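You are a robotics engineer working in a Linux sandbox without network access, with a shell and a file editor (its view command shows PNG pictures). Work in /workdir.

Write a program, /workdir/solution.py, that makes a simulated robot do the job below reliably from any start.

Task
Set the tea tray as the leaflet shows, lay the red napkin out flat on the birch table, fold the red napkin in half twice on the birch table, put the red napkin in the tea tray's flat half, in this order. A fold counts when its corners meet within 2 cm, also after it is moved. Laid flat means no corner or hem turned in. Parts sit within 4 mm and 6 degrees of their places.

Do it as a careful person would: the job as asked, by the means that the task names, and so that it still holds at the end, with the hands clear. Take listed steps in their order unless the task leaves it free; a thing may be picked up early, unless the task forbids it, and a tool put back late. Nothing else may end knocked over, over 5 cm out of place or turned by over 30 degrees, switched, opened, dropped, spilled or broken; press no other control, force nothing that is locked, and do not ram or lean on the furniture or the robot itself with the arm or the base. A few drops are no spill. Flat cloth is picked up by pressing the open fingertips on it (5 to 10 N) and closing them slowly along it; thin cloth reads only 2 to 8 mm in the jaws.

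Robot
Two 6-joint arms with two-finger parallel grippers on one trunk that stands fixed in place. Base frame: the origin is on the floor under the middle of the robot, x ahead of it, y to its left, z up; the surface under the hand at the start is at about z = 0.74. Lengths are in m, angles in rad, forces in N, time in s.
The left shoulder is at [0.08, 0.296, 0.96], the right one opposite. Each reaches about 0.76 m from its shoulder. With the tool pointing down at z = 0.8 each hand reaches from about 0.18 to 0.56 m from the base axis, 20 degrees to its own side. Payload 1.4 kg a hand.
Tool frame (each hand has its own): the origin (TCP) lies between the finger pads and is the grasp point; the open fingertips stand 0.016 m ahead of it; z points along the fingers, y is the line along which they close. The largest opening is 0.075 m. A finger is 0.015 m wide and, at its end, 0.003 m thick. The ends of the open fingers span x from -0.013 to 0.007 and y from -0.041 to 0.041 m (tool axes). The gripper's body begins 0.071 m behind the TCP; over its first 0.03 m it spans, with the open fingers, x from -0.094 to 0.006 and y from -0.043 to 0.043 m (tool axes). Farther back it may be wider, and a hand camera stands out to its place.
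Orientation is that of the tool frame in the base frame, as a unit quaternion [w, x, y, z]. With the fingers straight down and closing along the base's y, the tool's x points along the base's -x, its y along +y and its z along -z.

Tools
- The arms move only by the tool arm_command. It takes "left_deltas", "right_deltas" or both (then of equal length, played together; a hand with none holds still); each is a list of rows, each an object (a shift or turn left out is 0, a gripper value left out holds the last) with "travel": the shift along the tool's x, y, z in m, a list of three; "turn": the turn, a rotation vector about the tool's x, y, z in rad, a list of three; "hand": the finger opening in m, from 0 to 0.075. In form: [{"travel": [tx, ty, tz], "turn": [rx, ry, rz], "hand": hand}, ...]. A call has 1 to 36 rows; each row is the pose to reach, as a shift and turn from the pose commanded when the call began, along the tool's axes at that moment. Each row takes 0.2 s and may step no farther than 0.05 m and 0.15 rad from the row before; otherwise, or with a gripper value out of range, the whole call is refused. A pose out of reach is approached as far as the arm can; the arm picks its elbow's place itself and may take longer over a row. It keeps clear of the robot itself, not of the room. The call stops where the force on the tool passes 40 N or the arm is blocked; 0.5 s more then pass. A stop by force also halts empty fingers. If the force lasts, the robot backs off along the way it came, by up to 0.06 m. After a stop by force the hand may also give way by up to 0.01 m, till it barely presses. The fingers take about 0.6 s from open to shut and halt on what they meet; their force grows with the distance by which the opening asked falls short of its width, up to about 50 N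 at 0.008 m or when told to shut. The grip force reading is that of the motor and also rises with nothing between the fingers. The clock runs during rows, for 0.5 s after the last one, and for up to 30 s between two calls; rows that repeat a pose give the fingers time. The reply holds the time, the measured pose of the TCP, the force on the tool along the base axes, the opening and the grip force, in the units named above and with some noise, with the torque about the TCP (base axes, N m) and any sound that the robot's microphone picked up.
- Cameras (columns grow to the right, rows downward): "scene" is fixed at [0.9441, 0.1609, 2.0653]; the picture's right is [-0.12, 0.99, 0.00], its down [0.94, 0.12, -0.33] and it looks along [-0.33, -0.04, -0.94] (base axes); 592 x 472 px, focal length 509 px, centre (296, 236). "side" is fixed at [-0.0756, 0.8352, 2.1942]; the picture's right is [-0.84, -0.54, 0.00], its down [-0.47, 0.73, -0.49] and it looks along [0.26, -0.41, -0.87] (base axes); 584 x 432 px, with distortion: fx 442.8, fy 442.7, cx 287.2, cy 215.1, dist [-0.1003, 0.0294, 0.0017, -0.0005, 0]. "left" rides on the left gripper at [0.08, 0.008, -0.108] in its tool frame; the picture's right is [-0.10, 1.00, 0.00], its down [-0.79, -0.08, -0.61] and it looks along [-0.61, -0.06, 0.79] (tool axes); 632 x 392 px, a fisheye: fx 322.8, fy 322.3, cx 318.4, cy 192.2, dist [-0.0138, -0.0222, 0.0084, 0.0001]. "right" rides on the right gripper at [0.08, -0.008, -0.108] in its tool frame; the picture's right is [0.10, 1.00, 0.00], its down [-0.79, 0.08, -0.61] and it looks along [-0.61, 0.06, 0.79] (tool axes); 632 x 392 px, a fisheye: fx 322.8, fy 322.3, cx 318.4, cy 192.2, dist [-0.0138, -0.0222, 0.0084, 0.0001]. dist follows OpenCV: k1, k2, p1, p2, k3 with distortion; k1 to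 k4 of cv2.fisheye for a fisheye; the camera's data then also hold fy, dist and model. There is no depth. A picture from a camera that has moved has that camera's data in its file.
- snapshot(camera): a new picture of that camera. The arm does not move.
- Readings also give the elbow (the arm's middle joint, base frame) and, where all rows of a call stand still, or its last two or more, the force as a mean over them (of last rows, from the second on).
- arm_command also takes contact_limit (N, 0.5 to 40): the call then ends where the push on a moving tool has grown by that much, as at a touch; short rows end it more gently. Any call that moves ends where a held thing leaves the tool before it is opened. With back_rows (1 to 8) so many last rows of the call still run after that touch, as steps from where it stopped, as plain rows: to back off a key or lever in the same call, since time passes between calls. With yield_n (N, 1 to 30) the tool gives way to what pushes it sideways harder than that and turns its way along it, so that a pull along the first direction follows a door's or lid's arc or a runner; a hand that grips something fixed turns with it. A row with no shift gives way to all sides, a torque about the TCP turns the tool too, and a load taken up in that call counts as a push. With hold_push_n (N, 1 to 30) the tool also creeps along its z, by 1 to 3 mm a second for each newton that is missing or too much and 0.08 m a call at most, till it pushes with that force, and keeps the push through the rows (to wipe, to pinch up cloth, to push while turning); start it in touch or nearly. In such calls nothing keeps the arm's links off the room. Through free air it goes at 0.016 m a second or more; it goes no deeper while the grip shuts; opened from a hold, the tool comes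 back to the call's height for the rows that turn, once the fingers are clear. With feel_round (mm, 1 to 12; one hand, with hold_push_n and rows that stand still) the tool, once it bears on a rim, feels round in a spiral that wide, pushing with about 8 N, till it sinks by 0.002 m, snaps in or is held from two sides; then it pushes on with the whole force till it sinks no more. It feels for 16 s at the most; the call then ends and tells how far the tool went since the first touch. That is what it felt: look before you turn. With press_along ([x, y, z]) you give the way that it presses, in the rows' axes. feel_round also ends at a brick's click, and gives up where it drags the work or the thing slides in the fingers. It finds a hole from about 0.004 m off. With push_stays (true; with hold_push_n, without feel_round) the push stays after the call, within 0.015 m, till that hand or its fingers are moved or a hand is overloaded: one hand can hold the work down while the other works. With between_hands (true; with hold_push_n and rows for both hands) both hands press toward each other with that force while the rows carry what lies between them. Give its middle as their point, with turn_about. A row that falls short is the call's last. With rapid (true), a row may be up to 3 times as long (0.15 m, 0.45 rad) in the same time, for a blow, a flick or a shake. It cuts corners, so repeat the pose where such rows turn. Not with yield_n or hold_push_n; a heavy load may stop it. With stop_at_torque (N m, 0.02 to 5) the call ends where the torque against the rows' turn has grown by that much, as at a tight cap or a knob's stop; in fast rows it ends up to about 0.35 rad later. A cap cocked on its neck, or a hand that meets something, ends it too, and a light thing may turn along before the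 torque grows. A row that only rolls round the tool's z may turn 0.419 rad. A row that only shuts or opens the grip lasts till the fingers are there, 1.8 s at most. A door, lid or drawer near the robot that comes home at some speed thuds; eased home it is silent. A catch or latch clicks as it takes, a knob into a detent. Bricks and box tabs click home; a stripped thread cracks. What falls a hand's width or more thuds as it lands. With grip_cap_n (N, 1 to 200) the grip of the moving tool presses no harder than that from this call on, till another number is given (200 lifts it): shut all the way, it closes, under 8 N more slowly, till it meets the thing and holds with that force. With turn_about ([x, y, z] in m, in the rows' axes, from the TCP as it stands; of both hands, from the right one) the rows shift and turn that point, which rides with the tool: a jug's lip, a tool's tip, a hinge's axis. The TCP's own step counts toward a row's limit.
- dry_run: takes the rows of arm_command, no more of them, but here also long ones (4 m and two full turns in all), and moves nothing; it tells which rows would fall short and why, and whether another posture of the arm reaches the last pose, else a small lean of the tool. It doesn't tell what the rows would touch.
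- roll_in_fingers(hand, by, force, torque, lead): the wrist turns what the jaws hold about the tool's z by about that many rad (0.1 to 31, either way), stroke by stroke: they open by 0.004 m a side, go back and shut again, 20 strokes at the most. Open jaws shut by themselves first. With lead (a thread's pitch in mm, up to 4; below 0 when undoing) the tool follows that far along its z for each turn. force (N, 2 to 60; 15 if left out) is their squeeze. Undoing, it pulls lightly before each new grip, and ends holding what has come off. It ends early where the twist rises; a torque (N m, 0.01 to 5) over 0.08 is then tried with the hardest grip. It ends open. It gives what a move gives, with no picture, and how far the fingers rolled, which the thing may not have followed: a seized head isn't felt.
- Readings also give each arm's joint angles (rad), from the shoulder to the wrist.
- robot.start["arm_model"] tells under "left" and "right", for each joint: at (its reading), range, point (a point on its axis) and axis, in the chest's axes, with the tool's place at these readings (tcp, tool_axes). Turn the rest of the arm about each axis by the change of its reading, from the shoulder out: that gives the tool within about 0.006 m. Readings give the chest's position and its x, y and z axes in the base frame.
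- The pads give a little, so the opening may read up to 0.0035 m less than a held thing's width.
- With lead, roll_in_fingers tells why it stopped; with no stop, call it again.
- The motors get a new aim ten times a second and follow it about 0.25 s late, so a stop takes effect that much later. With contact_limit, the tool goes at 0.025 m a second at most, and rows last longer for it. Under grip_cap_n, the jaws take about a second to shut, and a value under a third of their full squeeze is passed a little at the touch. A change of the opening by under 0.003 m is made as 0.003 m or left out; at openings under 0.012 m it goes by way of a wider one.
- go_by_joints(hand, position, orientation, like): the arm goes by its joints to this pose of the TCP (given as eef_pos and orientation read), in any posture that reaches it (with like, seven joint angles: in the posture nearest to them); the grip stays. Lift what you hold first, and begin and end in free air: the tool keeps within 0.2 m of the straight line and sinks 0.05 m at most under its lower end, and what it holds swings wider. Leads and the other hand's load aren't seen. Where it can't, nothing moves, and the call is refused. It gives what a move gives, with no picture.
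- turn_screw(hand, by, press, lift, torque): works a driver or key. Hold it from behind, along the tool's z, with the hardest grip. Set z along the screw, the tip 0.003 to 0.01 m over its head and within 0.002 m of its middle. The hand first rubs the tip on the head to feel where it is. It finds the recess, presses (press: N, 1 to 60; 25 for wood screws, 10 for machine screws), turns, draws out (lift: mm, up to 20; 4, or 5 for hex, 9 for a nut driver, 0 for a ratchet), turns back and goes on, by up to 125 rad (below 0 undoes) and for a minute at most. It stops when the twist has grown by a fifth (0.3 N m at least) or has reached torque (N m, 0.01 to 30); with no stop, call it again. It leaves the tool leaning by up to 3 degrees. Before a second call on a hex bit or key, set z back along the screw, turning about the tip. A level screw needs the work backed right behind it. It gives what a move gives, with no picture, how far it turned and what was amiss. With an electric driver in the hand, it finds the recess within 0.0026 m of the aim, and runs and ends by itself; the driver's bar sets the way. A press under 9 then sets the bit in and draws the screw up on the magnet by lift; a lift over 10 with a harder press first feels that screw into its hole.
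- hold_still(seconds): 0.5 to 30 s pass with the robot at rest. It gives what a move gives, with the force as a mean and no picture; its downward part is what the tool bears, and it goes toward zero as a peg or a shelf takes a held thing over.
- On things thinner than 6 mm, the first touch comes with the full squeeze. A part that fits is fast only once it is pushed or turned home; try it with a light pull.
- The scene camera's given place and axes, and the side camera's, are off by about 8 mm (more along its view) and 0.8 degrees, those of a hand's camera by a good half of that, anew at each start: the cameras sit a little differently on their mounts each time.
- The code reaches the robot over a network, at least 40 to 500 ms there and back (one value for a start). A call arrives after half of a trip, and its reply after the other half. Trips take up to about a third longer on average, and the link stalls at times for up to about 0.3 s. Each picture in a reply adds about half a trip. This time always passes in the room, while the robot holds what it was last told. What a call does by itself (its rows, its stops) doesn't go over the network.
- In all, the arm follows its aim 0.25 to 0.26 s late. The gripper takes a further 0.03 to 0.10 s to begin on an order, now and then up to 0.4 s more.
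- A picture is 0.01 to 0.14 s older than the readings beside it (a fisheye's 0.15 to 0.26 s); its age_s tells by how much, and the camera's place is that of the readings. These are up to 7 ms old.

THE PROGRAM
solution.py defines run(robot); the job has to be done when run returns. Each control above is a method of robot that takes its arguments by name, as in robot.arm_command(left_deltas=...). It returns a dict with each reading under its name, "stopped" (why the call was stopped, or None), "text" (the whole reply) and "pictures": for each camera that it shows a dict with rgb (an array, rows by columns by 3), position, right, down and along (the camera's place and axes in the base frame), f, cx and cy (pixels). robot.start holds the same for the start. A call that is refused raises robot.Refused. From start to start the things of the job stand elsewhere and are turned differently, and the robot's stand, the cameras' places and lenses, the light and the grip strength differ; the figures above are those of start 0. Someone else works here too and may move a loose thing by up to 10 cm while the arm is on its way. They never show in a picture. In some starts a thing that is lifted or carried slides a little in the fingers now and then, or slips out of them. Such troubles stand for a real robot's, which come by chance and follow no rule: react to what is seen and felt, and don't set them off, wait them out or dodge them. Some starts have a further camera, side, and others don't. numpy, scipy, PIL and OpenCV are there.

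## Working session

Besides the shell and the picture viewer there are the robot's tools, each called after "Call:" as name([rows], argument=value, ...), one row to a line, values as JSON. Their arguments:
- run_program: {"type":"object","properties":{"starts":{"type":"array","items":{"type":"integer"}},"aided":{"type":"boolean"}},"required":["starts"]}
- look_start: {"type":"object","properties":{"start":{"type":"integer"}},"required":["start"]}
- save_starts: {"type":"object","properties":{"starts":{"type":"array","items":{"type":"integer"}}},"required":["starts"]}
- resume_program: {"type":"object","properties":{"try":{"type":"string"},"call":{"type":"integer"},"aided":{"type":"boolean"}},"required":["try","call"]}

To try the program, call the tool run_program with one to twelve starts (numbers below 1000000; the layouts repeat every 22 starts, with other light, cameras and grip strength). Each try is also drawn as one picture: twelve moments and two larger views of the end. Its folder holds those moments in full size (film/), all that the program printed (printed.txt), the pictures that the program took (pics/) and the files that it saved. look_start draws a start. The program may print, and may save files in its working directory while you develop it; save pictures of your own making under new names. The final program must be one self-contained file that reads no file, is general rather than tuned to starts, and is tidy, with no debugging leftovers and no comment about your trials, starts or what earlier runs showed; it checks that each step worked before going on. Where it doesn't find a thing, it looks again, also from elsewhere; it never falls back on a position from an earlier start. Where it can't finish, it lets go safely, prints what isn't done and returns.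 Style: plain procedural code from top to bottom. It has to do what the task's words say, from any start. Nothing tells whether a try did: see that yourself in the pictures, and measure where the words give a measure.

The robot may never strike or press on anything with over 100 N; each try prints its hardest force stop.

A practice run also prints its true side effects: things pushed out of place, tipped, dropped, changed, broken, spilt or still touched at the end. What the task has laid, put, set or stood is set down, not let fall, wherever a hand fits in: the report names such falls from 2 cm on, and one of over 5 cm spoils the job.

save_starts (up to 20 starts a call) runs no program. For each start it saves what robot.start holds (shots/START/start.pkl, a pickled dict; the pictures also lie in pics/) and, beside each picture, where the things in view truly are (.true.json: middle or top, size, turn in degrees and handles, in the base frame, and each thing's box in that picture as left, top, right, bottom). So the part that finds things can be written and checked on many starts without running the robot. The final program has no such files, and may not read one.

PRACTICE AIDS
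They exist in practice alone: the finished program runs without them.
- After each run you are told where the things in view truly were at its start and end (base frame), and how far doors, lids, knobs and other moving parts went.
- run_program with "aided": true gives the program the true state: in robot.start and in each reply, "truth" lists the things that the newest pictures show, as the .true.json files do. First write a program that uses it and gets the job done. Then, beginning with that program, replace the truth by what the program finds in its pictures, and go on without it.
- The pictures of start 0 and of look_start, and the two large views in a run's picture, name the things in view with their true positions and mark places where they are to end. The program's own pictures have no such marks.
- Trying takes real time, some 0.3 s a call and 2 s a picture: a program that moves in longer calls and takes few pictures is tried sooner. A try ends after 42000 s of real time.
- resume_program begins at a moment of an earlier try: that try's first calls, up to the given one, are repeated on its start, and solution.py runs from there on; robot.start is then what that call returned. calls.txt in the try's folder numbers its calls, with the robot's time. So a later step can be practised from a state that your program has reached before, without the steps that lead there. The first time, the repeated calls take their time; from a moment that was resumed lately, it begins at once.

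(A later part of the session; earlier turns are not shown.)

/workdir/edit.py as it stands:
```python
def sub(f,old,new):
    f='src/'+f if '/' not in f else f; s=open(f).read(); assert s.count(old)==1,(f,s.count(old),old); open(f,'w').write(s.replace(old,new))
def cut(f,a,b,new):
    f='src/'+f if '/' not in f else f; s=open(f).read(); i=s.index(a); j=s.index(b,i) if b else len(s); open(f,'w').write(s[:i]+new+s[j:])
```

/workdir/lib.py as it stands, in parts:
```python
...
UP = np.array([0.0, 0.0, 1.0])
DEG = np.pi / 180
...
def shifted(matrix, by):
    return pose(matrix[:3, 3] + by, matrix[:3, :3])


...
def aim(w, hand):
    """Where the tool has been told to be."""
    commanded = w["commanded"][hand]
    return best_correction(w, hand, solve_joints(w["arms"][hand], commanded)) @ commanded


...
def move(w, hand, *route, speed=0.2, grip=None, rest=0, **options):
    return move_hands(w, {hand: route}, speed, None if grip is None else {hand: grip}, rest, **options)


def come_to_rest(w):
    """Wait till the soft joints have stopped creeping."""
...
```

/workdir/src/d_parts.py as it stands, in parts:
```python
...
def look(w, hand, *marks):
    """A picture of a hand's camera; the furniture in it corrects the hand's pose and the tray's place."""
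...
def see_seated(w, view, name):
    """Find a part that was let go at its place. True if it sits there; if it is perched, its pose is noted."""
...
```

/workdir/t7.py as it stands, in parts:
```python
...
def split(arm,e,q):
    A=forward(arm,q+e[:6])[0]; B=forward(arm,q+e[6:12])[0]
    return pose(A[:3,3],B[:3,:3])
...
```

```bash
cd /workdir && sed -n '/^def see_seated/,$p' src/d_parts.py; grep -h "seated?" runs/14[1-8]_*/dbg.txt | python3 -c "
import sys,re
for l in sys.stdin:
    m=re.match(r'\s*seated\? \[(.*?)\] (\S+) (\S+) (.*)',l); v=list(map(float,m[1].split()))
    if max(map(abs,v))>3.2 or float(m[2])>4 : print(l.strip()[:90])
" | head -40
```

```text
def see_seated(w, view, name):
    """Find a part that was let go at its place. True if it sits there; if it is perched, its pose is noted."""
    goal, _ = goal_of(w, name)
    middle, tilts = pose(UP * height(name) / 2), grid((20 * DEG, 4 * DEG), (20 * DEG, 4 * DEG))
    shifts = grid((0.006, 0.0015), (0.006, 0.0015), (0.006, 0.002)) + 0.004 * UP
    frames = np.vstack([near_poses(nudged(goal @ middle, np.r_[0, 0, 0, tilt]) @ inverse(middle), shifts)
                        for tilt in tilts[np.linalg.norm(tilts, axis=1) < 21 * DEG]])
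    frame, share = best_pose(w, name, [view], frames, expected=goal)
    if share < 0.3:
        del w["parts"][name]
        return False
    off = (frame @ middle - goal @ middle)[:3, 3]
    print("    seated?", np.round(off * 1000, 1), round(np.arccos(frame[2, 2]) / DEG, 1), round(share, 2), truth(w, name))  #DBG
    seated = np.linalg.norm(off[:2]) < 0.004 and off[2] < 0.0035 and frame[2, 2] > np.cos(6.5 * DEG)
    w["parts"][name] = goal if seated else frame
    return seated


# ---------------------------------------------------------------- planning grasps

PLATE = (0.178, 0.8, 0.895)                # the robot's own plate: front, underside, top
TRAVEL_Z = 0.89
SLIP = 0.012                               # room under a carried part, should it slide in the fingers


def hand_points(width):
    """Points on the fingers, the gripper's body, its camera and the wrist, in the tool frame."""
    camera = box_corners((0.074, 0.102), (-0.023, 0.023), (-0.104, -0.132))
    stalk = box_corners((0.0, 0.08), (-0.012, 0.012), (-0.11, -0.13))
    wrist = box_corners((-0.08, -0.005), (-0.035, 0.035), (-0.1, -0.2))
    shares = np.linspace(0, 0.5, 3)[:, None, None, None]
    points = np.vstack([(solid[:, None] * shares + solid[None] * (1 - shares)).reshape(-1, 3)
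                        for solid in hand_solids(width) + [camera, stalk, wrist]])
    return np.unique(points.round(4), axis=0)


HAND_POINTS = np.vstack([box_corners((0.102,), (-0.023, 0.023), (-0.104, -0.132)), (0.05, 0, -0.12),
                         box_corners((-0.094, 0.008), (-0.05, 0.05), (-0.062, -0.1)),
                         box_corners((0,), (-0.035, 0.035), (0, -0.03))])


def clearance(w, points, but=()):
    """How far a set of points, or each of many sets, keeps from the table and from what stands on it."""
    tray, board = (apply(inverse(on_table(w["places"][name])), points) for name in ("tray", "board"))
    outside = np.max(np.abs(tray[..., :2]) - TRAY, -1)
    gaps = [tray[..., 2] - TRAY_FLOOR * (outside < 0),
            np.maximum(np.max(np.abs(board[..., :2]) - BOARD, -1), board[..., 2] - BOARD_TOP),
            np.maximum(np.abs(outside + 0.003) - 0.003, tray[..., 2] - TRAY_RIM),
            np.maximum(np.maximum(outside, INSERT_EDGE - tray[..., 1]), tray[..., 2] - TRAY_INSERT)]
    for name, frame in w["parts"].items():
        if name not in but:
            x, y, z = np.moveaxis(apply(inverse(frame), points), -1, 0)
            gaps.append(np.maximum(np.hypot(x, y) - widest(name)[0], np.maximum(z - height(name), -z)))
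    return np.min(gaps, (0, -1))


def plate_clearance(points):
    x, _, z = np.moveaxis(points, -1, 0)
    return np.max([x - PLATE[0], PLATE[1] - z, z - PLATE[2]], 0).min(-1) - 0.005


def facing(frame, azimuth):
    """A round part's pose, turned about its own axis so that, stood up, its x axis would point toward `azimuth`."""
    tilt = np.arccos(np.clip(frame[2, 2], -1, 1)) * unit(np.cross(UP, frame[:3, 2]))
    return pose(frame[:3, 3], rot(tilt) @ rot(azimuth * UP))


def grip_of(name, lean):
    """The tool's pose in a part's frame when it holds the part at this lean."""
    axes = tool(0, lean)
    on_axis = np.array([0.0005 + 0.003 * np.clip(lean / (35 * DEG), -1, 1), 0, TIP - 0.007 * np.sin(lean) ** 2])
    lowest = max((x - on_axis[0]) * np.sin(lean) for x in (-0.006, 0.007)) + (TIP - on_axis[2]) * np.cos(lean)
    level = PARTS[name]["grip"][1] + lowest + 0.011 * max(0, abs(lean) - 70 * DEG)
    return pose(UP * level - axes @ on_axis, axes)


def wide_for(name):
    return min(OPEN, 2 * PARTS[name]["grip"][0] + 0.02)


def rise_for(name):
    """How far the hand goes up from a part for its fingers to be well clear of it."""
    return height(name) - PARTS[name]["grip"][1] + 0.02


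def raised(target, by):
    """A tool pose lifted along the faces of its fingers."""
    return shifted(target, by * unit(UP - target[2, 1] * target[:3, 1]))


def best_azimuth(w, hand, name, frame, grip, rise, but):
    """The side from which to hold a part at `frame`, and a mark for it: below 0 it can't be done."""
    plains, turns = [bearing(frame[:3, 3] - w["arms"][hand]["base"])], range(-135, 136, 15)
    if is_lying(frame):
        plains, turns = bearing(frame[:3, 2]) + np.array([0, np.pi]), range(-40, 41, 10)
    points, best = hand_points(wide_for(name)), (-np.inf, 0.0)
    for turn, plain in product(np.array(sorted(turns, key=abs)) * DEG, plains):
        targets = [raised(facing(frame, plain + turn) @ grip, up) for up in (0, rise)]
        room = min(joint_room(w, hand, target) for target in targets)
        swept = np.vstack([apply(target, points) for target in targets])
        gap = min(clearance(w, swept, but), plate_clearance(swept))
        mark = min(1.0, room / 0.15, (gap - 0.002) / 0.009) - 0.12 * abs(turn)
        best = max(best, (mark, plain + turn))
        if best[0] >= 1 - 0.12 * abs(turn):
            break
    return best


def stack_of(name):
    """A part and those that it comes to lie on."""
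    return [name] + (stack_of(PARTS[name]["on"]) if "on" in PARTS[name] else [])


def can_stand(grip, leeway=DEG):
    """Whether a part that is held so can be stood on its foot."""
    return -45 * DEG - leeway < np.arctan2(grip[0, 2], -grip[2, 2]) < 60 * DEG + leeway


def plan_move(w, hand, name):
    """The lean and azimuth with which a part is best taken: so that it can be set in its place, if that can be."""
    plans, (goal, depth) = [], goal_of(w, name)
    for lean in np.array(range(-135, 136, 5) if is_lying(w["parts"][name]) else range(-40, 56, 5)) * DEG:
        grip = grip_of(name, lean)
        taking, azimuth = best_azimuth(w, hand, name, w["parts"][name], grip, rise_for(name), [name])
        setting = best_azimuth(w, hand, name, goal, grip, depth + 0.02, stack_of(name))[0] if lean >= 0 else -1
        mark = taking + 0.5 * min(setting, 0.7) * (setting > 0.15) + 0.1 * setting * (setting > 0.7)
        plans.append((mark + 0.4 * can_stand(grip) * (taking > 0.15) - 0.2 * abs(lean - 15 * DEG), lean, azimuth, taking, setting))
    print("  plan", name, np.round(max(plans)[3:], 2), np.round(np.array(max(plans)[1:3]) / DEG))  #DBG
    _, lean, azimuth, taking, _ = max(plans)
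    if taking < -0.7:
        raise RuntimeError("the " + name + " lies where the hand can't take it")
    return lean, azimuth


def by_joints(w, hand, ends, shares):
    """Poses on the way between two others, when all joints turn evenly."""
    arm = w["arms"][hand]
    first, last = (np.clip(solve_joints(arm, as_read(w, hand, end)), *(arm["range"] + (0.08, -0.08)).T) for end in ends)
    return [best_correction(w, hand, q) @ forward(arm, q)[0] for q in first + np.outer(shares, last - first)]


def low_route(w, hand, target):
    """Poses that carry the held part to the tool pose `target`: round or over the others, and no higher than needed."""
    name, held = w["held"][hand]
    body = np.vstack([radius * spokes(12) + UP * z for radius, foot, top in PARTS[name]["drums"] for z in (foot - SLIP, top)])
    points, here, routes = np.vstack([hand_points(opening(w, hand)), apply(held, body)]), aim(w, hand), []
    shares = np.linspace(0, 1, 21)
    for *detour, early in grid((0.08, 0.08), (0.08, 0.08), (0, 1), (1, 1)):
        turning = shares + early * shares * (1 - shares)
        turns = [between(here, target, share) for share in turning]
        if apart(here, target)[1] > 60 * DEG:
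            turns[1:-1] = by_joints(w, hand, (here, target), turning[1:-1])
        route = [pose(between(here, target, share)[:3, 3] + np.sin(share * np.pi) * np.array(detour), turn[:3, :3])
                 for share, turn in zip(shares, turns)]
        levels = np.full(len(route), min(here[2, 3], target[2, 3]))
        for index, step in enumerate(route):
            while clearance(w, apply(step, points) + UP * (levels[index] - step[2, 3]), [name]) < 0.012:
                levels[index] += 0.006
        levels = np.max([np.pad(levels, 1)[first:first + len(route)] for first in range(3)], 0)
        levels = np.maximum(levels, np.linspace(here[2, 3], target[2, 3], len(route)))
        route = [shifted(step, UP * (level - step[2, 3])) for step, level in zip(route, levels)]
        room = min(min(joint_room(w, hand, step), 10 * plate_clearance(apply(step, points))) for step in route[2:-2:2])
        cost = np.mean(levels) + 0.08 * np.linalg.norm(detour) + 0.002 * abs(early) + 2 * max(0, 0.05 - room)
        routes.append((cost, route + [target]))
    return min(routes, key=lambda entry: entry[0])[1]


# ---------------------------------------------------------------- setting the tray

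def high_route(w, hand, target, level=TRAVEL_Z):
    """Poses that lead up over all that stands on the table, across by the joints, and down to a pose."""
    corners = [shifted(end, UP * max(0, level - end[2, 3])) for end in (aim(w, hand), target)]
    for index, corner in enumerate(corners):
        drawn_back = [corner @ pose((0, 0, -back)) for back in np.arange(0, 0.1, 0.01)]
        corners[index] = max(drawn_back, key=lambda end: min(0.05, joint_room(w, hand, end)))
    across = [[shifted(step, share * UP * max(0, level - 0.02 - step[2, 3])) for share in (1, 0.7, 0.4, 0)]
              for step in by_joints(w, hand, corners, np.linspace(0, 1, 7))]
    return [max(steps, key=lambda step: min(0.02, joint_room(w, hand, step))) for steps in across] + [target]


def travel(w, hand, target, **options):
    """Go to a pose by the high route, and come to rest. True if the hand has got there."""
    done = any(move(w, hand, *high_route(w, hand, target), **options) for _ in range(3))
    come_to_rest(w)
    return done


def holds(w, hand):
    return abs(opening(w, hand) + 0.001 - 2 * PARTS[w["held"][hand][0]]["grip"][0]) < 0.005


def let_go(w, hand):
    """Open the fingers and draw the hand up from the part that it held."""
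    name, _ = w["held"].pop(hand)
    set_grip(w, hand, wide_for(name))
    move(w, hand, shifted(aim(w, hand), UP * rise_for(name)), speed=0.08)
    come_to_rest(w)


def pick(w, hand, name):
    """Take a loose part and lift it a little. True if it is in the hand."""
    def above(gap):
        return raised(facing(w["parts"][name], azimuth) @ grip_of(name, lean), gap)

    lean, azimuth = plan_move(w, hand, name)
    if not (travel(w, hand, above(rise_for(name) + 0.015), grip=OPEN) and see_loose(w, look(w, hand), name, 0.02)):
        return False
    lean, azimuth = plan_move(w, hand, name)
    if apart(aim(w, hand), above(0))[1] > 30 * DEG:
        travel(w, hand, above(rise_for(name) + 0.015))
    come_down(w, hand, above(rise_for(name) - 0.004), grip=wide_for(name))
    for gap in (0.009, 0):
        if not (see_loose(w, look(w, hand), name, 0.01) and sink_to(w, hand, above(gap), contact_limit=15)):
            move(w, hand, above(rise_for(name)), speed=0.08)
            return False
    set_grip(w, hand, 0, grip_cap_n=30)
    w["held"][hand] = name, inverse(grip_of(name, lean))
    print("  gripped", opening(w, hand), truth(w, name))  #DBG
    if holds(w, hand):
        move(w, hand, shifted(hand_pose(w, hand), 0.02 * UP), speed=0.06)
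        come_to_rest(w)
    if not holds(w, hand):
        let_go(w, hand)
        return False
    see_held(w, look(w, hand))
    return True


def bring(w, hand, frame):
    """Carry the held part to a pose, with a look every few centimetres at how it sits. True if it is still held."""
    name, route = w["held"][hand][0], None
    for _ in range(20):
        before = w["held"][hand][1]
        route = route or low_route(w, hand, frame @ inverse(before))
        count = 1 + max(index for index, step in enumerate(route)
                        if index == 0 or np.linalg.norm((step - route[0])[:2, 3]) < 0.04)
        done = move(w, hand, *route[:count], speed=0.12)
        come_to_rest(w)
        if count == len(route) or not holds(w, hand):
            break
        see_held(w, look(w, hand))
        route = route[count:] if done and apart(before, w["held"][hand][1])[0] < 0.004 else None
    return holds(w, hand)


def free_stand(w, hand, tried):
    """The best pose on the drying board for the held part, away from the `tried` ones. If the grip doesn't let the
    part stand, it is to lie along the board, where it can be taken by a grip that does."""
    (name, held), board = w["held"][hand], on_table(w["places"]["board"])
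    spots = apply(board, grid((0.01, 0.01), (BOARD[1] - 0.03, 0.01), (0, 1)) + UP * BOARD_TOP)
    disc = np.vstack([share * (widest(name)[0] + 0.015) * spokes(16) for share in (0.3, 0.65, 1)]) + 0.015 * UP
    gaps, choices = clearance(w, spots[:, None] + disc, [name]), []
    for frame in tried:
        gaps -= 0.1 * (np.linalg.norm(spots - frame[:3, 3], axis=1) < 0.045)
    for spot, gap in zip(spots, gaps):
        frames, grips = [pose(spot, board[:3, :3])], [inverse(held)]
        if is_lying(w["parts"][name]) and not can_stand(inverse(held), 5 * DEG):
            frames, grips = lying_poses(name, np.array(frames), (90, 270)), grips + [grip_of(name, 55 * DEG)]
        for frame in frames if gap >= min(0, gaps.max()) else []:
            ways = [best_azimuth(w, hand, name, frame, grip, rise_for(name), [name]) for grip in grips]
            mark = min(ways)[0] + 20 * gap - np.linalg.norm(spot - w["parts"][name][:3, 3])
            choices.append((mark, facing(frame, ways[0][1])))
    print("  aside", np.round(max(c[0] for c in choices), 2), np.round(max(choices, key=lambda c: c[0])[1][:3, 2:], 3).T.ravel())  #DBG
    return max(choices, key=lambda choice: choice[0])[1]


def put_aside(w, hand):
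    """Put the held part on a free spot of the drying board, from where it can be taken anew."""
    def holding_at(level):
        return shifted(tried[-1], level * UP) @ inverse(w["held"][hand][1])

    name, tried = w["held"][hand][0], []
    while holds(w, hand):
        tried.append(free_stand(w, hand, tried))
        if not bring(w, hand, shifted(tried[-1], 0.02 * UP)):
            break
        see_held(w, look(w, hand))
        sink_to(w, hand, holding_at(0.009), contact_limit=10)
        move(w, hand, holding_at(-0.002), speed=0.02, contact_limit=6)
        if hand_pose(w, hand)[2, 3] < holding_at(0.011)[2, 3] or len(tried) == 3:
            let_go(w, hand)
            w["parts"][name] = tried[-1]
            return
        move(w, hand, shifted(aim(w, hand), 0.02 * UP), speed=0.06)
    let_go(w, hand)
    del w["parts"][name]


def seat(w, hand, azimuth):
    """Line the held part up over its place and lower it in. True if it has gone as far down as the fingers let it."""
    name = w["held"][hand][0]

    def offset():
        see_held(w, look(w, hand))
        print("  over", np.round((w["parts"][name][:3, 3] - goal_of(w, name)[0][:3, 3]) * 1000, 1), round(np.arccos(w["parts"][name][2, 2]) / DEG, 1), truth(w, name))  #DBG
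        return w["parts"][name][:3, 3] - goal_of(w, name)[0][:3, 3]

    off = offset()
    for gap, leeway in ((0.012, 0), (0.005, 0.001), (0.005, 0.001), (0.005, 0.0014), (0.005, 0.002)):
        goal, depth = goal_of(w, name)
        if np.linalg.norm(off[:2]) > 0.015 and off[2] < depth + 0.015:
            return False
        target = shifted(facing(goal, azimuth), UP * (depth + gap)) @ inverse(w["held"][hand][1])
        come_down(w, hand, target)
        if not holds(w, hand) or hand_pose(w, hand)[2, 3] > target[2, 3] + 0.007:
            return False
        off = offset()
        if np.linalg.norm(off[:2]) < leeway:
            break
    for level in (depth - 0.006, -0.002)[int(depth < 0.015):]:
        move(w, hand, shifted(aim(w, hand), UP * (level - off[2])), speed=0.02, contact_limit=10)
        come_to_rest(w)
        off = offset()
        if not holds(w, hand) or off[2] > max(level, 0, depth - PARTS[name]["grip"][1]) + 0.0035:
            return False
    return True


def place(w, hand):
    """Set the held part in its place, or back on the board if it can't be done with this grip. True if it is set."""
    for _ in range(3):
        name, held = w["held"][hand]
        goal, depth = goal_of(w, name)
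        mark, azimuth = best_azimuth(w, hand, name, goal, inverse(held), depth + 0.02, stack_of(name))
        if (mark < 0.05 or abs(held[1, 2]) > np.sin(5 * DEG) or held[0, 2] > np.sin(12 * DEG)
                or not bring(w, hand, shifted(facing(goal, azimuth), UP * (depth + 0.026)))):
            break
        if seat(w, hand, azimuth):
            let_go(w, hand)
            return see_seated(w, look(w, hand), name)
        if not holds(w, hand):
            break
        rise = max(0.035, goal[2, 3] + depth + 0.03 - w["parts"][name][2, 3])
        move(w, hand, shifted(aim(w, hand), UP * rise), speed=0.06)
    put_aside(w, hand)
    return False


def survey(w, lost, widely):
    """Look over the board and the tray, or more `widely`, and find the loose parts anew."""
    park(w, ["left"])
    views, targets = [take(w, w["fixed"][0])], calibration_poses(w)["left"]
    x, y, _ = w["places"]["tray"]
    farther = [reachable_look(w, "left", (x - 0.1, y + aside, 0.96), 2 * aside, 25 * DEG) for aside in (0.35, 0, -0.3)]
    for target in targets[:3] + targets[4:6] + farther * widely:
        travel(w, "left", target)
        views.append(look(w, "left"))
    find_parts(w, views, lost)


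def set_tray(w, views):
    """Set the parts in the leaflet's order."""
    find_parts(w, views)
    for name in PARTS:
        for _ in range(8):
            print("==", name, w["reading"]["t"])  #DBG
            for widely in (False, True, True):
                if name not in w["parts"]:
                    survey(w, name, widely)
            if name not in w["parts"]:
                raise RuntimeError("the " + name + " was not found")
            if not pick(w, "left", name):
                del w["parts"][name]
            elif place(w, "left"):
                w["set"].append(name)
                print("  SET", truth(w, name))  #DBG
                break
        else:
            raise RuntimeError("the " + name + " could not be set in its place")
seated? [-3.9 -1.3  0. ] 4.0 0.7 ([0.554, 0.478, 0.775], 0)
seated? [ 0.9 -0.5  2.3] 19.6 0.83 ([0.663, 0.422, 0.775], 0)
seated? [ 3.7  1.9 -2.2] 4.1 0.62 ([0.613, 0.522, 0.775], 0)
seated? [ 3.7  3.9 -1.4] 18.9 0.96 ([0.568, 0.486, 0.775], 0)
seated? [ 0.7 -0.7 -0.1] 4.1 0.69 ([0.562, 0.339, 0.791], 0)
seated? [-0.  -0.3 -1.5] 4.1 0.66 ([0.56, 0.341, 0.791], 0)
seated? [ 7.4 -0.1 -2.6] 0.3 0.7 ([0.671, 0.363, 0.791], 0)
seated? [ 7.9  0.4 -2.4] 0.4 0.72 ([0.664, 0.342, 0.791], 0)
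seated? [-0.9  1.3  2.6] 17.5 0.63 ([0.656, 0.342, 0.794], 17)
```

```bash
cd /workdir && grep -n "see_seated" src/*.py && wc -l src/*.py
```

```text
src/d_parts.py:387:def see_seated(w, view, name):
src/d_parts.py:716:            return see_seated(w, look(w, hand), name)
src/z_run.py:83:            doubtful = [name for name in doubtful if not see_seated(dict(w, parts=dict(parts)), view, name)]
   289 src/a_base.py
   272 src/b_vision.py
   250 src/c_room.py
   755 src/d_parts.py
   155 src/e_cloth.py
   422 src/f_hands.py
   301 src/g_lay.py
   340 src/h_fold.py
   128 src/z_run.py
  2912 total
```

```bash
cd /workdir && sed -n 340,415p src/d_parts.py && echo ...... && sed -n 660,755p src/d_parts.py
```

```text
    frames = np.vstack([frames[:0] if is_lying(w["parts"][name]) else frames, near_poses(w["parts"][name], shifts)])
    frame, share = best_pose(w, name, [view], frames, expected=w["parts"][name])
    if share > 0.35:
        w["parts"][name] = frame
        print("    loose", np.round(apply(frame, UP * height(name) / 2), 4), round(np.arccos(frame[2, 2]) / DEG, 1), round(share, 2), truth(w, name))  #DBG
    return share > 0.35


def slid_poses(name, held):
    """All poses in the tool frame that a part can slide to from `held` without leaving the fingers."""
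    levels = np.arange(PARTS[name]["grip"][1], height(name) + 0.001, 0.0015)
    shifts = grid((0.0105, 0.0015), (0.001, 0.001), (0, 1)) + (0, 0, TIP)
    return np.vstack([near_poses(pose(turn=rot(turn) @ held[:3, :3]) @ pose(-level * UP), shifts)
                      for turn in grid((6 * DEG, 3 * DEG), (24 * DEG, 3 * DEG), (0, 1)) for level in levels])


def see_held(w, view):
    """Find how the part in a hand sits between its fingers; the farther a pose is from the last, the better it has to fit."""
    hand = view["name"]
    name, held = w["held"][hand]
    tip = hand_pose(w, hand)
    if PARTS[name]["grip"][0] == widest(name)[0]:
        view = dict(view, free=free_area(w, view, fingers=False))
    short = height(name) - PARTS[name]["grip"][1] < 0.02
    shifts = grid((0.009, 0.0012), (0.001, 0.001), (0.009, 0.0012))
    frames = np.vstack([near_poses(pose(UP * 0.01, rot(turn)) @ pose(UP * -0.01) @ held, shifts)
                        for turn in grid((6 * DEG * short, 6 * DEG), (21 * DEG, 1.5 * DEG), (0, 1))])
    fits = [fit_part(w, name, [view], tip @ held, (0.0005, 0.0005, 0.0005, 0.2 * DEG, 0.4 * DEG)),
            fit_part(w, name, [view], tip @ held, (0.0015, 0.001, 0.0015, 2 * DEG, 2 * DEG)),
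            best_pose(w, name, [view], tip @ frames, (0.002, 0.0007, 0.002, (2 if short else 0.5) * DEG, 3 * DEG), tip @ held)]
    if max(share for _, share in fits) < 0.55:
        fits.append(best_pose(w, name, [view], tip @ slid_poses(name, held), (0.002, 0.001, 0.002, 2 * DEG, 3 * DEG)))
    shares = np.array([share for _, share in fits])
    w["parts"][name] = fits[np.argmax(np.r_[max(shares[0], 0.25), shares[1] - 0.1, shares[2:] - 0.24])][0]
    w["held"][hand] = name, inverse(tip) @ w["parts"][name]
    w["fits"] = fits  #DBG
    print("    held", np.round(w["held"][hand][1][:3, 3] * 1000, 1), np.round(w["held"][hand][1][:2, 2] / DEG, 1), np.round(shares, 2))  #DBG


def goal_of(w, name):
    """Where a part belongs, and how deep it goes in."""
    if name in RECESSES:
        return on_table(w["places"]["tray"]) @ pose(RECESSES[name][:2] + (TRAY_FLOOR,)), TRAY_INSERT - TRAY_FLOOR
    below, sinks = PARTS[name]["on"], PARTS[name]["sinks"]
    return pose(apply(w["parts"][below], UP * (height(below) - sinks))), sinks


def see_seated(w, view, name):
    """Find a part that was let go at its place. True if it sits there; if it is perched, its pose is noted."""
    goal, _ = goal_of(w, name)
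    middle, tilts = pose(UP * height(name) / 2), grid((20 * DEG, 4 * DEG), (20 * DEG, 4 * DEG))
    shifts = grid((0.006, 0.0015), (0.006, 0.0015), (0.006, 0.002)) + 0.004 * UP
    frames = np.vstack([near_poses(nudged(goal @ middle, np.r_[0, 0, 0, tilt]) @ inverse(middle), shifts)
                        for tilt in tilts[np.linalg.norm(tilts, axis=1) < 21 * DEG]])
    frame, share = best_pose(w, name, [view], frames, expected=goal)
    if share < 0.3:
        del w["parts"][name]
        return False
    off = (frame @ middle - goal @ middle)[:3, 3]
    print("    seated?", np.round(off * 1000, 1), round(np.arccos(frame[2, 2]) / DEG, 1), round(share, 2), truth(w, name))  #DBG
    seated = np.linalg.norm(off[:2]) < 0.004 and off[2] < 0.0035 and frame[2, 2] > np.cos(6.5 * DEG)
    w["parts"][name] = goal if seated else frame
    return seated


# ---------------------------------------------------------------- planning grasps

PLATE = (0.178, 0.8, 0.895)                # the robot's own plate: front, underside, top
TRAVEL_Z = 0.89
SLIP = 0.012                               # room under a carried part, should it slide in the fingers


def hand_points(width):
    """Points on the fingers, the gripper's body, its camera and the wrist, in the tool frame."""
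    camera = box_corners((0.074, 0.102), (-0.023, 0.023), (-0.104, -0.132))
    stalk = box_corners((0.0, 0.08), (-0.012, 0.012), (-0.11, -0.13))
......
        tried.append(free_stand(w, hand, tried))
        if not bring(w, hand, shifted(tried[-1], 0.02 * UP)):
            break
        see_held(w, look(w, hand))
        sink_to(w, hand, holding_at(0.009), contact_limit=10)
        move(w, hand, holding_at(-0.002), speed=0.02, contact_limit=6)
        if hand_pose(w, hand)[2, 3] < holding_at(0.011)[2, 3] or len(tried) == 3:
            let_go(w, hand)
            w["parts"][name] = tried[-1]
            return
        move(w, hand, shifted(aim(w, hand), 0.02 * UP), speed=0.06)
    let_go(w, hand)
    del w["parts"][name]


def seat(w, hand, azimuth):
    """Line the held part up over its place and lower it in. True if it has gone as far down as the fingers let it."""
    name = w["held"][hand][0]

    def offset():
        see_held(w, look(w, hand))
        print("  over", np.round((w["parts"][name][:3, 3] - goal_of(w, name)[0][:3, 3]) * 1000, 1), round(np.arccos(w["parts"][name][2, 2]) / DEG, 1), truth(w, name))  #DBG
        return w["parts"][name][:3, 3] - goal_of(w, name)[0][:3, 3]

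    off = offset()
    for gap, leeway in ((0.012, 0), (0.005, 0.001), (0.005, 0.001), (0.005, 0.0014), (0.005, 0.002)):
        goal, depth = goal_of(w, name)
        if np.linalg.norm(off[:2]) > 0.015 and off[2] < depth + 0.015:
            return False
        target = shifted(facing(goal, azimuth), UP * (depth + gap)) @ inverse(w["held"][hand][1])
        come_down(w, hand, target)
        if not holds(w, hand) or hand_pose(w, hand)[2, 3] > target[2, 3] + 0.007:
            return False
        off = offset()
        if np.linalg.norm(off[:2]) < leeway:
            break
    for level in (depth - 0.006, -0.002)[int(depth < 0.015):]:
        move(w, hand, shifted(aim(w, hand), UP * (level - off[2])), speed=0.02, contact_limit=10)
        come_to_rest(w)
        off = offset()
        if not holds(w, hand) or off[2] > max(level, 0, depth - PARTS[name]["grip"][1]) + 0.0035:
            return False
    return True


def place(w, hand):
    """Set the held part in its place, or back on the board if it can't be done with this grip. True if it is set."""
    for _ in range(3):
        name, held = w["held"][hand]
        goal, depth = goal_of(w, name)
        mark, azimuth = best_azimuth(w, hand, name, goal, inverse(held), depth + 0.02, stack_of(name))
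        if (mark < 0.05 or abs(held[1, 2]) > np.sin(5 * DEG) or held[0, 2] > np.sin(12 * DEG)
                or not bring(w, hand, shifted(facing(goal, azimuth), UP * (depth + 0.026)))):
            break
        if seat(w, hand, azimuth):
            let_go(w, hand)
            return see_seated(w, look(w, hand), name)
        if not holds(w, hand):
            break
        rise = max(0.035, goal[2, 3] + depth + 0.03 - w["parts"][name][2, 3])
        move(w, hand, shifted(aim(w, hand), UP * rise), speed=0.06)
    put_aside(w, hand)
    return False


def survey(w, lost, widely):
    """Look over the board and the tray, or more `widely`, and find the loose parts anew."""
    park(w, ["left"])
    views, targets = [take(w, w["fixed"][0])], calibration_poses(w)["left"]
    x, y, _ = w["places"]["tray"]
    farther = [reachable_look(w, "left", (x - 0.1, y + aside, 0.96), 2 * aside, 25 * DEG) for aside in (0.35, 0, -0.3)]
    for target in targets[:3] + targets[4:6] + farther * widely:
        travel(w, "left", target)
        views.append(look(w, "left"))
    find_parts(w, views, lost)


def set_tray(w, views):
    """Set the parts in the leaflet's order."""
    find_parts(w, views)
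    for name in PARTS:
        for _ in range(8):
            print("==", name, w["reading"]["t"])  #DBG
            for widely in (False, True, True):
                if name not in w["parts"]:
                    survey(w, name, widely)
            if name not in w["parts"]:
                raise RuntimeError("the " + name + " was not found")
            if not pick(w, "left", name):
                del w["parts"][name]
            elif place(w, "left"):
                w["set"].append(name)
                print("  SET", truth(w, name))  #DBG
                break
        else:
            raise RuntimeError("the " + name + " could not be set in its place")
```

```bash
cd /workdir && cat src/z_run.py
```

```text
# ---------------------------------------------------------------- the job

STEPS = ("set the tea tray", "lay the napkin flat", "fold it in half", "fold it in half again", "put it in the tray")


def is_folded(outline, folds, short, long, bent):
    """Whether an outline is that of the napkin after so many folds: four sides, none too `short`, `long` or `bent`."""
    corners = four_corners(outline)
    spare = np.sort(np.linalg.norm(sides_of(corners), axis=1)) - np.array([0.5, 0.5, 1 / folds, 1 / folds]) * SIDE
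    return -short < spare.min() and spare.max() < long and np.abs(beyond(corners, outline)).max() < bent


def is_in_tray(w, outline):
    ahead, aside = turned(outline - w["places"]["tray"][:2], -w["places"]["tray"][2]).T
    return max(np.abs(ahead).max() - TRAY_INSIDE[0], aside.max() - INSERT_EDGE, -aside.min() - TRAY_INSIDE[1]) < 0.012


def open_again(w, red, outline):
    """Undo folds that came out badly, by the top layer near a corner on the side away from the last crease."""
    for inset in (0.045, 0.06, 0.075, 0.09):
        middle = outline.mean(0)
        corner = outline[np.argmax(outline @ turned(w["trail"], np.pi / 4))]
        if area_of(outline) > 0.65 * SIDE ** 2 or shake_out(w, red, corner + inset * unit(middle - corner)):
            return
        red, outline = see_folded(w)


def fold_once(w):
    """Lay the napkin flat and fold it in half. Returns its map and its outline."""
    for leeway in np.linspace(1, 2, 5):
        w["steps done"] = 1
        red, outline = lay_flat(w)
        w["steps done"] = 2
        if first_fold(w, red, outline):
            red, outline = see_folded(w)
            tell(w, "fold1", outline)  #DBG
            if is_folded(outline, 1, 0.028 * leeway, 0.02 * leeway, 0.0115 * leeway):
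                w["steps done"] = 3
                return red, outline
            print("BAD first fold")  #DBG
            open_again(w, red, outline)
    raise RuntimeError("the napkin could not be folded in half")


def fold_again(w, red, outline):
    """Fold the halved napkin across. Returns its map and its outline."""
    inset = HEM_INSET
    for tries in range(5):
        inset += 0.004 * second_fold(w, red, outline, inset, tries < 2)
        red, outline = see_folded(w)
        tell(w, "fold2", outline)  #DBG
        if not is_folded(outline, 1, 0.04, 0.02, 0.02):
            break
    return red, outline


def fold_twice(w):
    """Lay the napkin flat and fold it in half twice."""
    for last in (False, False, True):
        red, outline = fold_again(w, *fold_once(w))
        if is_folded(outline, 2, 0.025, 0.02, 0.016):
            w["steps done"] = 4
            return
        print("BAD second fold")  #DBG
        if not last:
            open_again(w, red, outline)
    raise RuntimeError("the napkin could not be folded a second time")


def check_tray(w):
    """Look at the tray again, and at the uppermost parts in it."""
    place, share = search_tray(take(w, w["fixed"][0]), w["places"]["tray"])
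    print("  tray", place - w["places"]["tray"], share)  #DBG
    if share > 0.5 and np.linalg.norm(place - w["places"]["tray"]) > 0.015:
        move_tray(w, place)
    covered = [part.get("on") for part in PARTS.values()]
    doubtful = [name for name in PARTS if name not in covered]
    for target in calibration_poses(w)["left"][4:]:
        if doubtful and travel(w, "left", target):
            view, parts = look(w, "left"), w["parts"]
            doubtful = [name for name in doubtful if not see_seated(dict(w, parts=dict(parts)), view, name)]
    park(w)
    if doubtful:
        print("Not done: the " + " and the ".join(doubtful) + " no longer seem to sit right in the tray.")


def put_in_tray(w):
    red, outline = see_folded(w)
    for _ in range(4):
        draw_into_tray(w, red, outline)
        red, outline = see_folded(w)
        tell(w, "tray", outline)  #DBG
        if not is_folded(outline, 2, 0.06, 0.04, 0.03):
            raise RuntimeError("the napkin came unfolded on its way to the tray")
        if is_in_tray(w, outline):
            return
    raise RuntimeError("the napkin could not be brought into the tray's flat half")


def empty_hands(w):
    """Set down whatever the hands hold, and take them out of the way."""
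    settle(w)
    for hand in HANDS:
        if hand in w["held"]:
            put_aside(w, hand)
        elif has_cloth(w, hand):
            here = aim(w, hand)
            move(w, hand, shifted(here, (TABLE_Z + 0.02 - tip_of(here)[2]) * UP), speed=0.05, contact_limit=8)
            withdraw(w, [hand])
    park(w)


def run(robot):
    w = make_world(robot)
    try:
        set_tray(w, calibrate(w))
        fold_twice(w)
        check_tray(w)
        put_in_tray(w)
    except Exception as trouble:
        traceback.print_exc(file=sys.stdout)  #DBG
        print(f"Stopped: {trouble}. Not done: {', '.join(STEPS[w['steps done']:])}.")
        try:
            empty_hands(w)
        except robot.Refused as refusal:
            print(f"The hands could not be taken out of the way: {refusal}")
```

```bash
cd /workdir && grep -n "def let_go" -A 22 src/d_parts.py && grep -n "def calibration_poses" -A 16 src/c_room.py && grep -n "def travel" -A 16 src/*.py | head -40; grep -h "seated?" runs/148_start510/dbg.txt runs/148_start511/dbg.txt | cut -c1-150
```

```text
578:def let_go(w, hand):
579-    """Open the fingers and draw the hand up from the part that it held."""
580-    name, _ = w["held"].pop(hand)
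581-    set_grip(w, hand, wide_for(name))
582-    move(w, hand, shifted(aim(w, hand), UP * rise_for(name)), speed=0.08)
583-    come_to_rest(w)
584-
585-
586-def pick(w, hand, name):
587-    """Take a loose part and lift it a little. True if it is in the hand."""
588-    def above(gap):
589-        return raised(facing(w["parts"][name], azimuth) @ grip_of(name, lean), gap)
590-
591-    lean, azimuth = plan_move(w, hand, name)
592-    if not (travel(w, hand, above(rise_for(name) + 0.015), grip=OPEN) and see_loose(w, look(w, hand), name, 0.02)):
593-        return False
594-    lean, azimuth = plan_move(w, hand, name)
595-    if apart(aim(w, hand), above(0))[1] > 30 * DEG:
596-        travel(w, hand, above(rise_for(name) + 0.015))
597-    come_down(w, hand, above(rise_for(name) - 0.004), grip=wide_for(name))
598-    for gap in (0.009, 0):
599-        if not (see_loose(w, look(w, hand), name, 0.01) and sink_to(w, hand, above(gap), contact_limit=15)):
600-            move(w, hand, above(rise_for(name)), speed=0.08)
207:def calibration_poses(w):
208-    board, tray, table = (w["places"][name] for name in ("board", "tray", "table"))
209-    near, right = table[0] - TABLE[0], table[1] - TABLE[1]
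210-    looks = {"left": [(board[0] - 0.065, board[1] + 0.17, 0.96, 15, -10), (board[0] - 0.065, board[1], 0.97, 0, -10),
211-                      (board[0] - 0.065, board[1] - 0.19, 0.96, -15, -10), (near + 0.15, board[1] - 0.25, 0.92, -60, 15),
212-                      (tray[0] - 0.08, tray[1] - 0.06, 0.9, 30, 10), (tray[0] - 0.02, tray[1] + 0.12, 0.88, 15, 30),
213-                      (tray[0] - 0.08, tray[1] + 0.22, 0.92, -35, 10)],
214-             "right": [(near + 0.1, board[1] - 0.35, 0.95, 60, 0), (near + 0.2, board[1] - 0.36, 0.89, 70, 25),
215-                       (near + 0.1, board[1] - 0.42, 0.92, 15, -10), (near + 0.04, right + 0.16, 0.95, -40, -15),
216-                       (near + 0.2, right + 0.25, 0.9, 80, 15), (near + 0.03, right + 0.25, 0.98, 30, -10)]}
217-    return {hand: [reachable_look(w, hand, look[:3], look[3] * DEG, look[4] * DEG) for look in looks[hand]]
218-            for hand in HANDS}
219-
220-
221-def calibrate(w):
222-    """Find the furniture, and learn from it how the cameras and the arms differ from their readings."""
223-    park(w)
src/d_parts.py:567:def travel(w, hand, target, **options):
src/d_parts.py-568-    """Go to a pose by the high route, and come to rest. True if the hand has got there."""
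src/d_parts.py-569-    done = any(move(w, hand, *high_route(w, hand, target), **options) for _ in range(3))
src/d_parts.py-570-    come_to_rest(w)
src/d_parts.py-571-    return done
src/d_parts.py-572-
src/d_parts.py-573-
src/d_parts.py-574-def holds(w, hand):
src/d_parts.py-575-    return abs(opening(w, hand) + 0.001 - 2 * PARTS[w["held"][hand][0]]["grip"][0]) < 0.005
src/d_parts.py-576-
src/d_parts.py-577-
src/d_parts.py-578-def let_go(w, hand):
src/d_parts.py-579-    """Open the fingers and draw the hand up from the part that it held."""
src/d_parts.py-580-    name, _ = w["held"].pop(hand)
src/d_parts.py-581-    set_grip(w, hand, wide_for(name))
src/d_parts.py-582-    move(w, hand, shifted(aim(w, hand), UP * rise_for(name)), speed=0.08)
src/d_parts.py-583-    come_to_rest(w)
    seated? [ 0.7  0.2 -0.1] 0.6 0.78 ([0.671, 0.443, 0.775], 0)
    seated? [ 1.4 -0.4 -0.5] 0.2 0.82 ([0.671, 0.363, 0.767], 0)
    seated? [ 7.4 -0.1 -2.6] 0.3 0.7 ([0.671, 0.363, 0.791], 0)
    seated? [-1.6  0.1  0.1] 3.8 0.5 ([0.671, 0.362, 0.791], 0)
    seated? [ 1.6 -0.   0.9] 4.0 0.67 ([0.566, 0.406, 0.781], 0)
    seated? [ 0.4  0.1 -0.7] 0.1 0.86 ([0.566, 0.407, 0.8], 0)
    seated? [ 2.7  0.5 -2.1] 0.2 0.69 ([0.567, 0.407, 0.835], 0)
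    seated? [ 0.3  0.1 -0.1] 0.5 0.69 ([0.663, 0.42, 0.775], 0)
    seated? [-0.4  0.6  0.1] 0.2 0.9 ([0.662, 0.342, 0.767], 0)
    seated? [ 7.9  0.4 -2.4] 0.4 0.72 ([0.664, 0.342, 0.791], 0)
    seated? [-0.9  1.3  2.6] 17.5 0.63 ([0.656, 0.342, 0.794], 17)
    seated? [ 0.5 -0.2 -0.1] 0.3 0.68 ([0.666, 0.34, 0.791], 0)
    seated? [-1.8 -0.6  0.5] 0.0 0.89 ([0.559, 0.384, 0.781], 0)
    seated? [-0.  -0.4 -0.8] 0.2 0.88 ([0.559, 0.384, 0.8], 0)
    seated? [-1.9 -0.4 -1.4] 3.9 0.73 ([0.557, 0.383, 0.835], 0)
```

```bash
cd /workdir && cp -r src src_bak27 && python3 - <<'E'
from edit import *
sub('d_parts.py', """    seated = np.linalg.norm(off[:2]) < 0.004 and off[2] < 0.0035 and frame[2, 2] > np.cos(6.5 * DEG)
""", """    sunk = off[2] < -0.0015 or (off[2] < 0.0035 and np.linalg.norm(off[:2]) < 0.004)
    seated = sunk and frame[2, 2] > np.cos(6.5 * DEG)
""")
sub('d_parts.py', """        del w["parts"][name]
        return False
    off = (frame""", """        w["parts"].pop(name, None)
        return False
    off = (frame""")
sub('d_parts.py', """            return see_seated(w, look(w, hand), name)
""", """            return check_seated(w, hand, name)
""")
sub('d_parts.py', """def place(w, hand):
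""", """def check_seated(w, hand, name):
    \"\"\"Whether a part that was just let go sits at its place. In doubt it is looked at again from higher up.\"\"\"
    if see_seated(w, look(w, hand), name):
        return True
    move(w, hand, shifted(aim(w, hand), 0.02 * UP), speed=0.06)
    come_to_rest(w)
    return see_seated(w, look(w, hand), name)


def place(w, hand):
""")
E
grep -n "def best_pose" -A 22 src/d_parts.py; grep -h "seated?" runs/1[34]*/dbg.txt | awk '{print}' | python3 -c "
import sys,re
n=0
for l in sys.stdin:
    v=[float(x) for x in re.findall(r'-?\d+\.?\d*',l.split('(')[0])]
    n+=1
    if (v[0]**2+v[1]**2)**.5>4 or v[2]>3.5 or v[3]>6.5: print(l.strip()[:100])
print(n)
"
```

```text
158:def best_pose(w, name, views, frames, sigma=None, expected=None):
159-    """The pose near one of `frames` in which a part best fits the pictures, and how well it does (0 to 1)."""
160-    (frames, scores), best = rough_scores(w, name, views, frames), (0.0, None, 0.0)
161-    if not len(frames):
162-        return best[1:]
163-    views = [view for view in views if view["name"] in HANDS]
164-    if expected is not None:
165-        ends = np.array([(0, 0, 0), UP * height(name)])
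166-        scores *= 1 - np.minimum(np.linalg.norm(at_each(frames, ends) - apply(expected, ends), axis=2).max(1) * 25, 0.12)
167-    plainest = scores.max()
168-    while scores.max() > max(0.6 * plainest, 0):
169-        start = frames[scores.argmax()]
170-        tilt = (3 if start[2, 2] < np.cos(4 * DEG) else 0.6) * DEG
171-        frame, fits = fit_part(w, name, views, start, sigma or (0.003, 0.003, 0.0015, tilt, tilt))
172-        best = max(best, (fits * scores.max(), frame, fits), key=lambda entry: entry[0])
173-        like = np.linalg.norm(frames[:, :3, 3] - start[:3, 3], axis=1) < 0.006
174-        scores[like & (frames[:, :3, 2] @ start[:3, 2] > np.cos(5 * DEG))] = 0
175-        plainest *= 1.08
176-    return best[1:]
177-
178-
179-def unblocked(w, name, frames):
180-    """Those poses of a part that no other part is in the way of."""
seated? [-3.9 -1.3  0. ] 4.0 0.7 ([0.554, 0.478, 0.775], 0)
seated? [ 0.9 -0.5  2.3] 19.6 0.83 ([0.663, 0.422, 0.775], 0)
seated? [ 3.7  1.9 -2.2] 4.1 0.62 ([0.613, 0.522, 0.775], 0)
seated? [ 3.7  3.9 -1.4] 18.9 0.96 ([0.568, 0.486, 0.775], 0)
seated? [ 7.4 -0.1 -2.6] 0.3 0.7 ([0.671, 0.363, 0.791], 0)
seated? [ 7.9  0.4 -2.4] 0.4 0.72 ([0.664, 0.342, 0.791], 0)
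seated? [-0.9  1.3  2.6] 17.5 0.63 ([0.656, 0.342, 0.794], 17)
487
```

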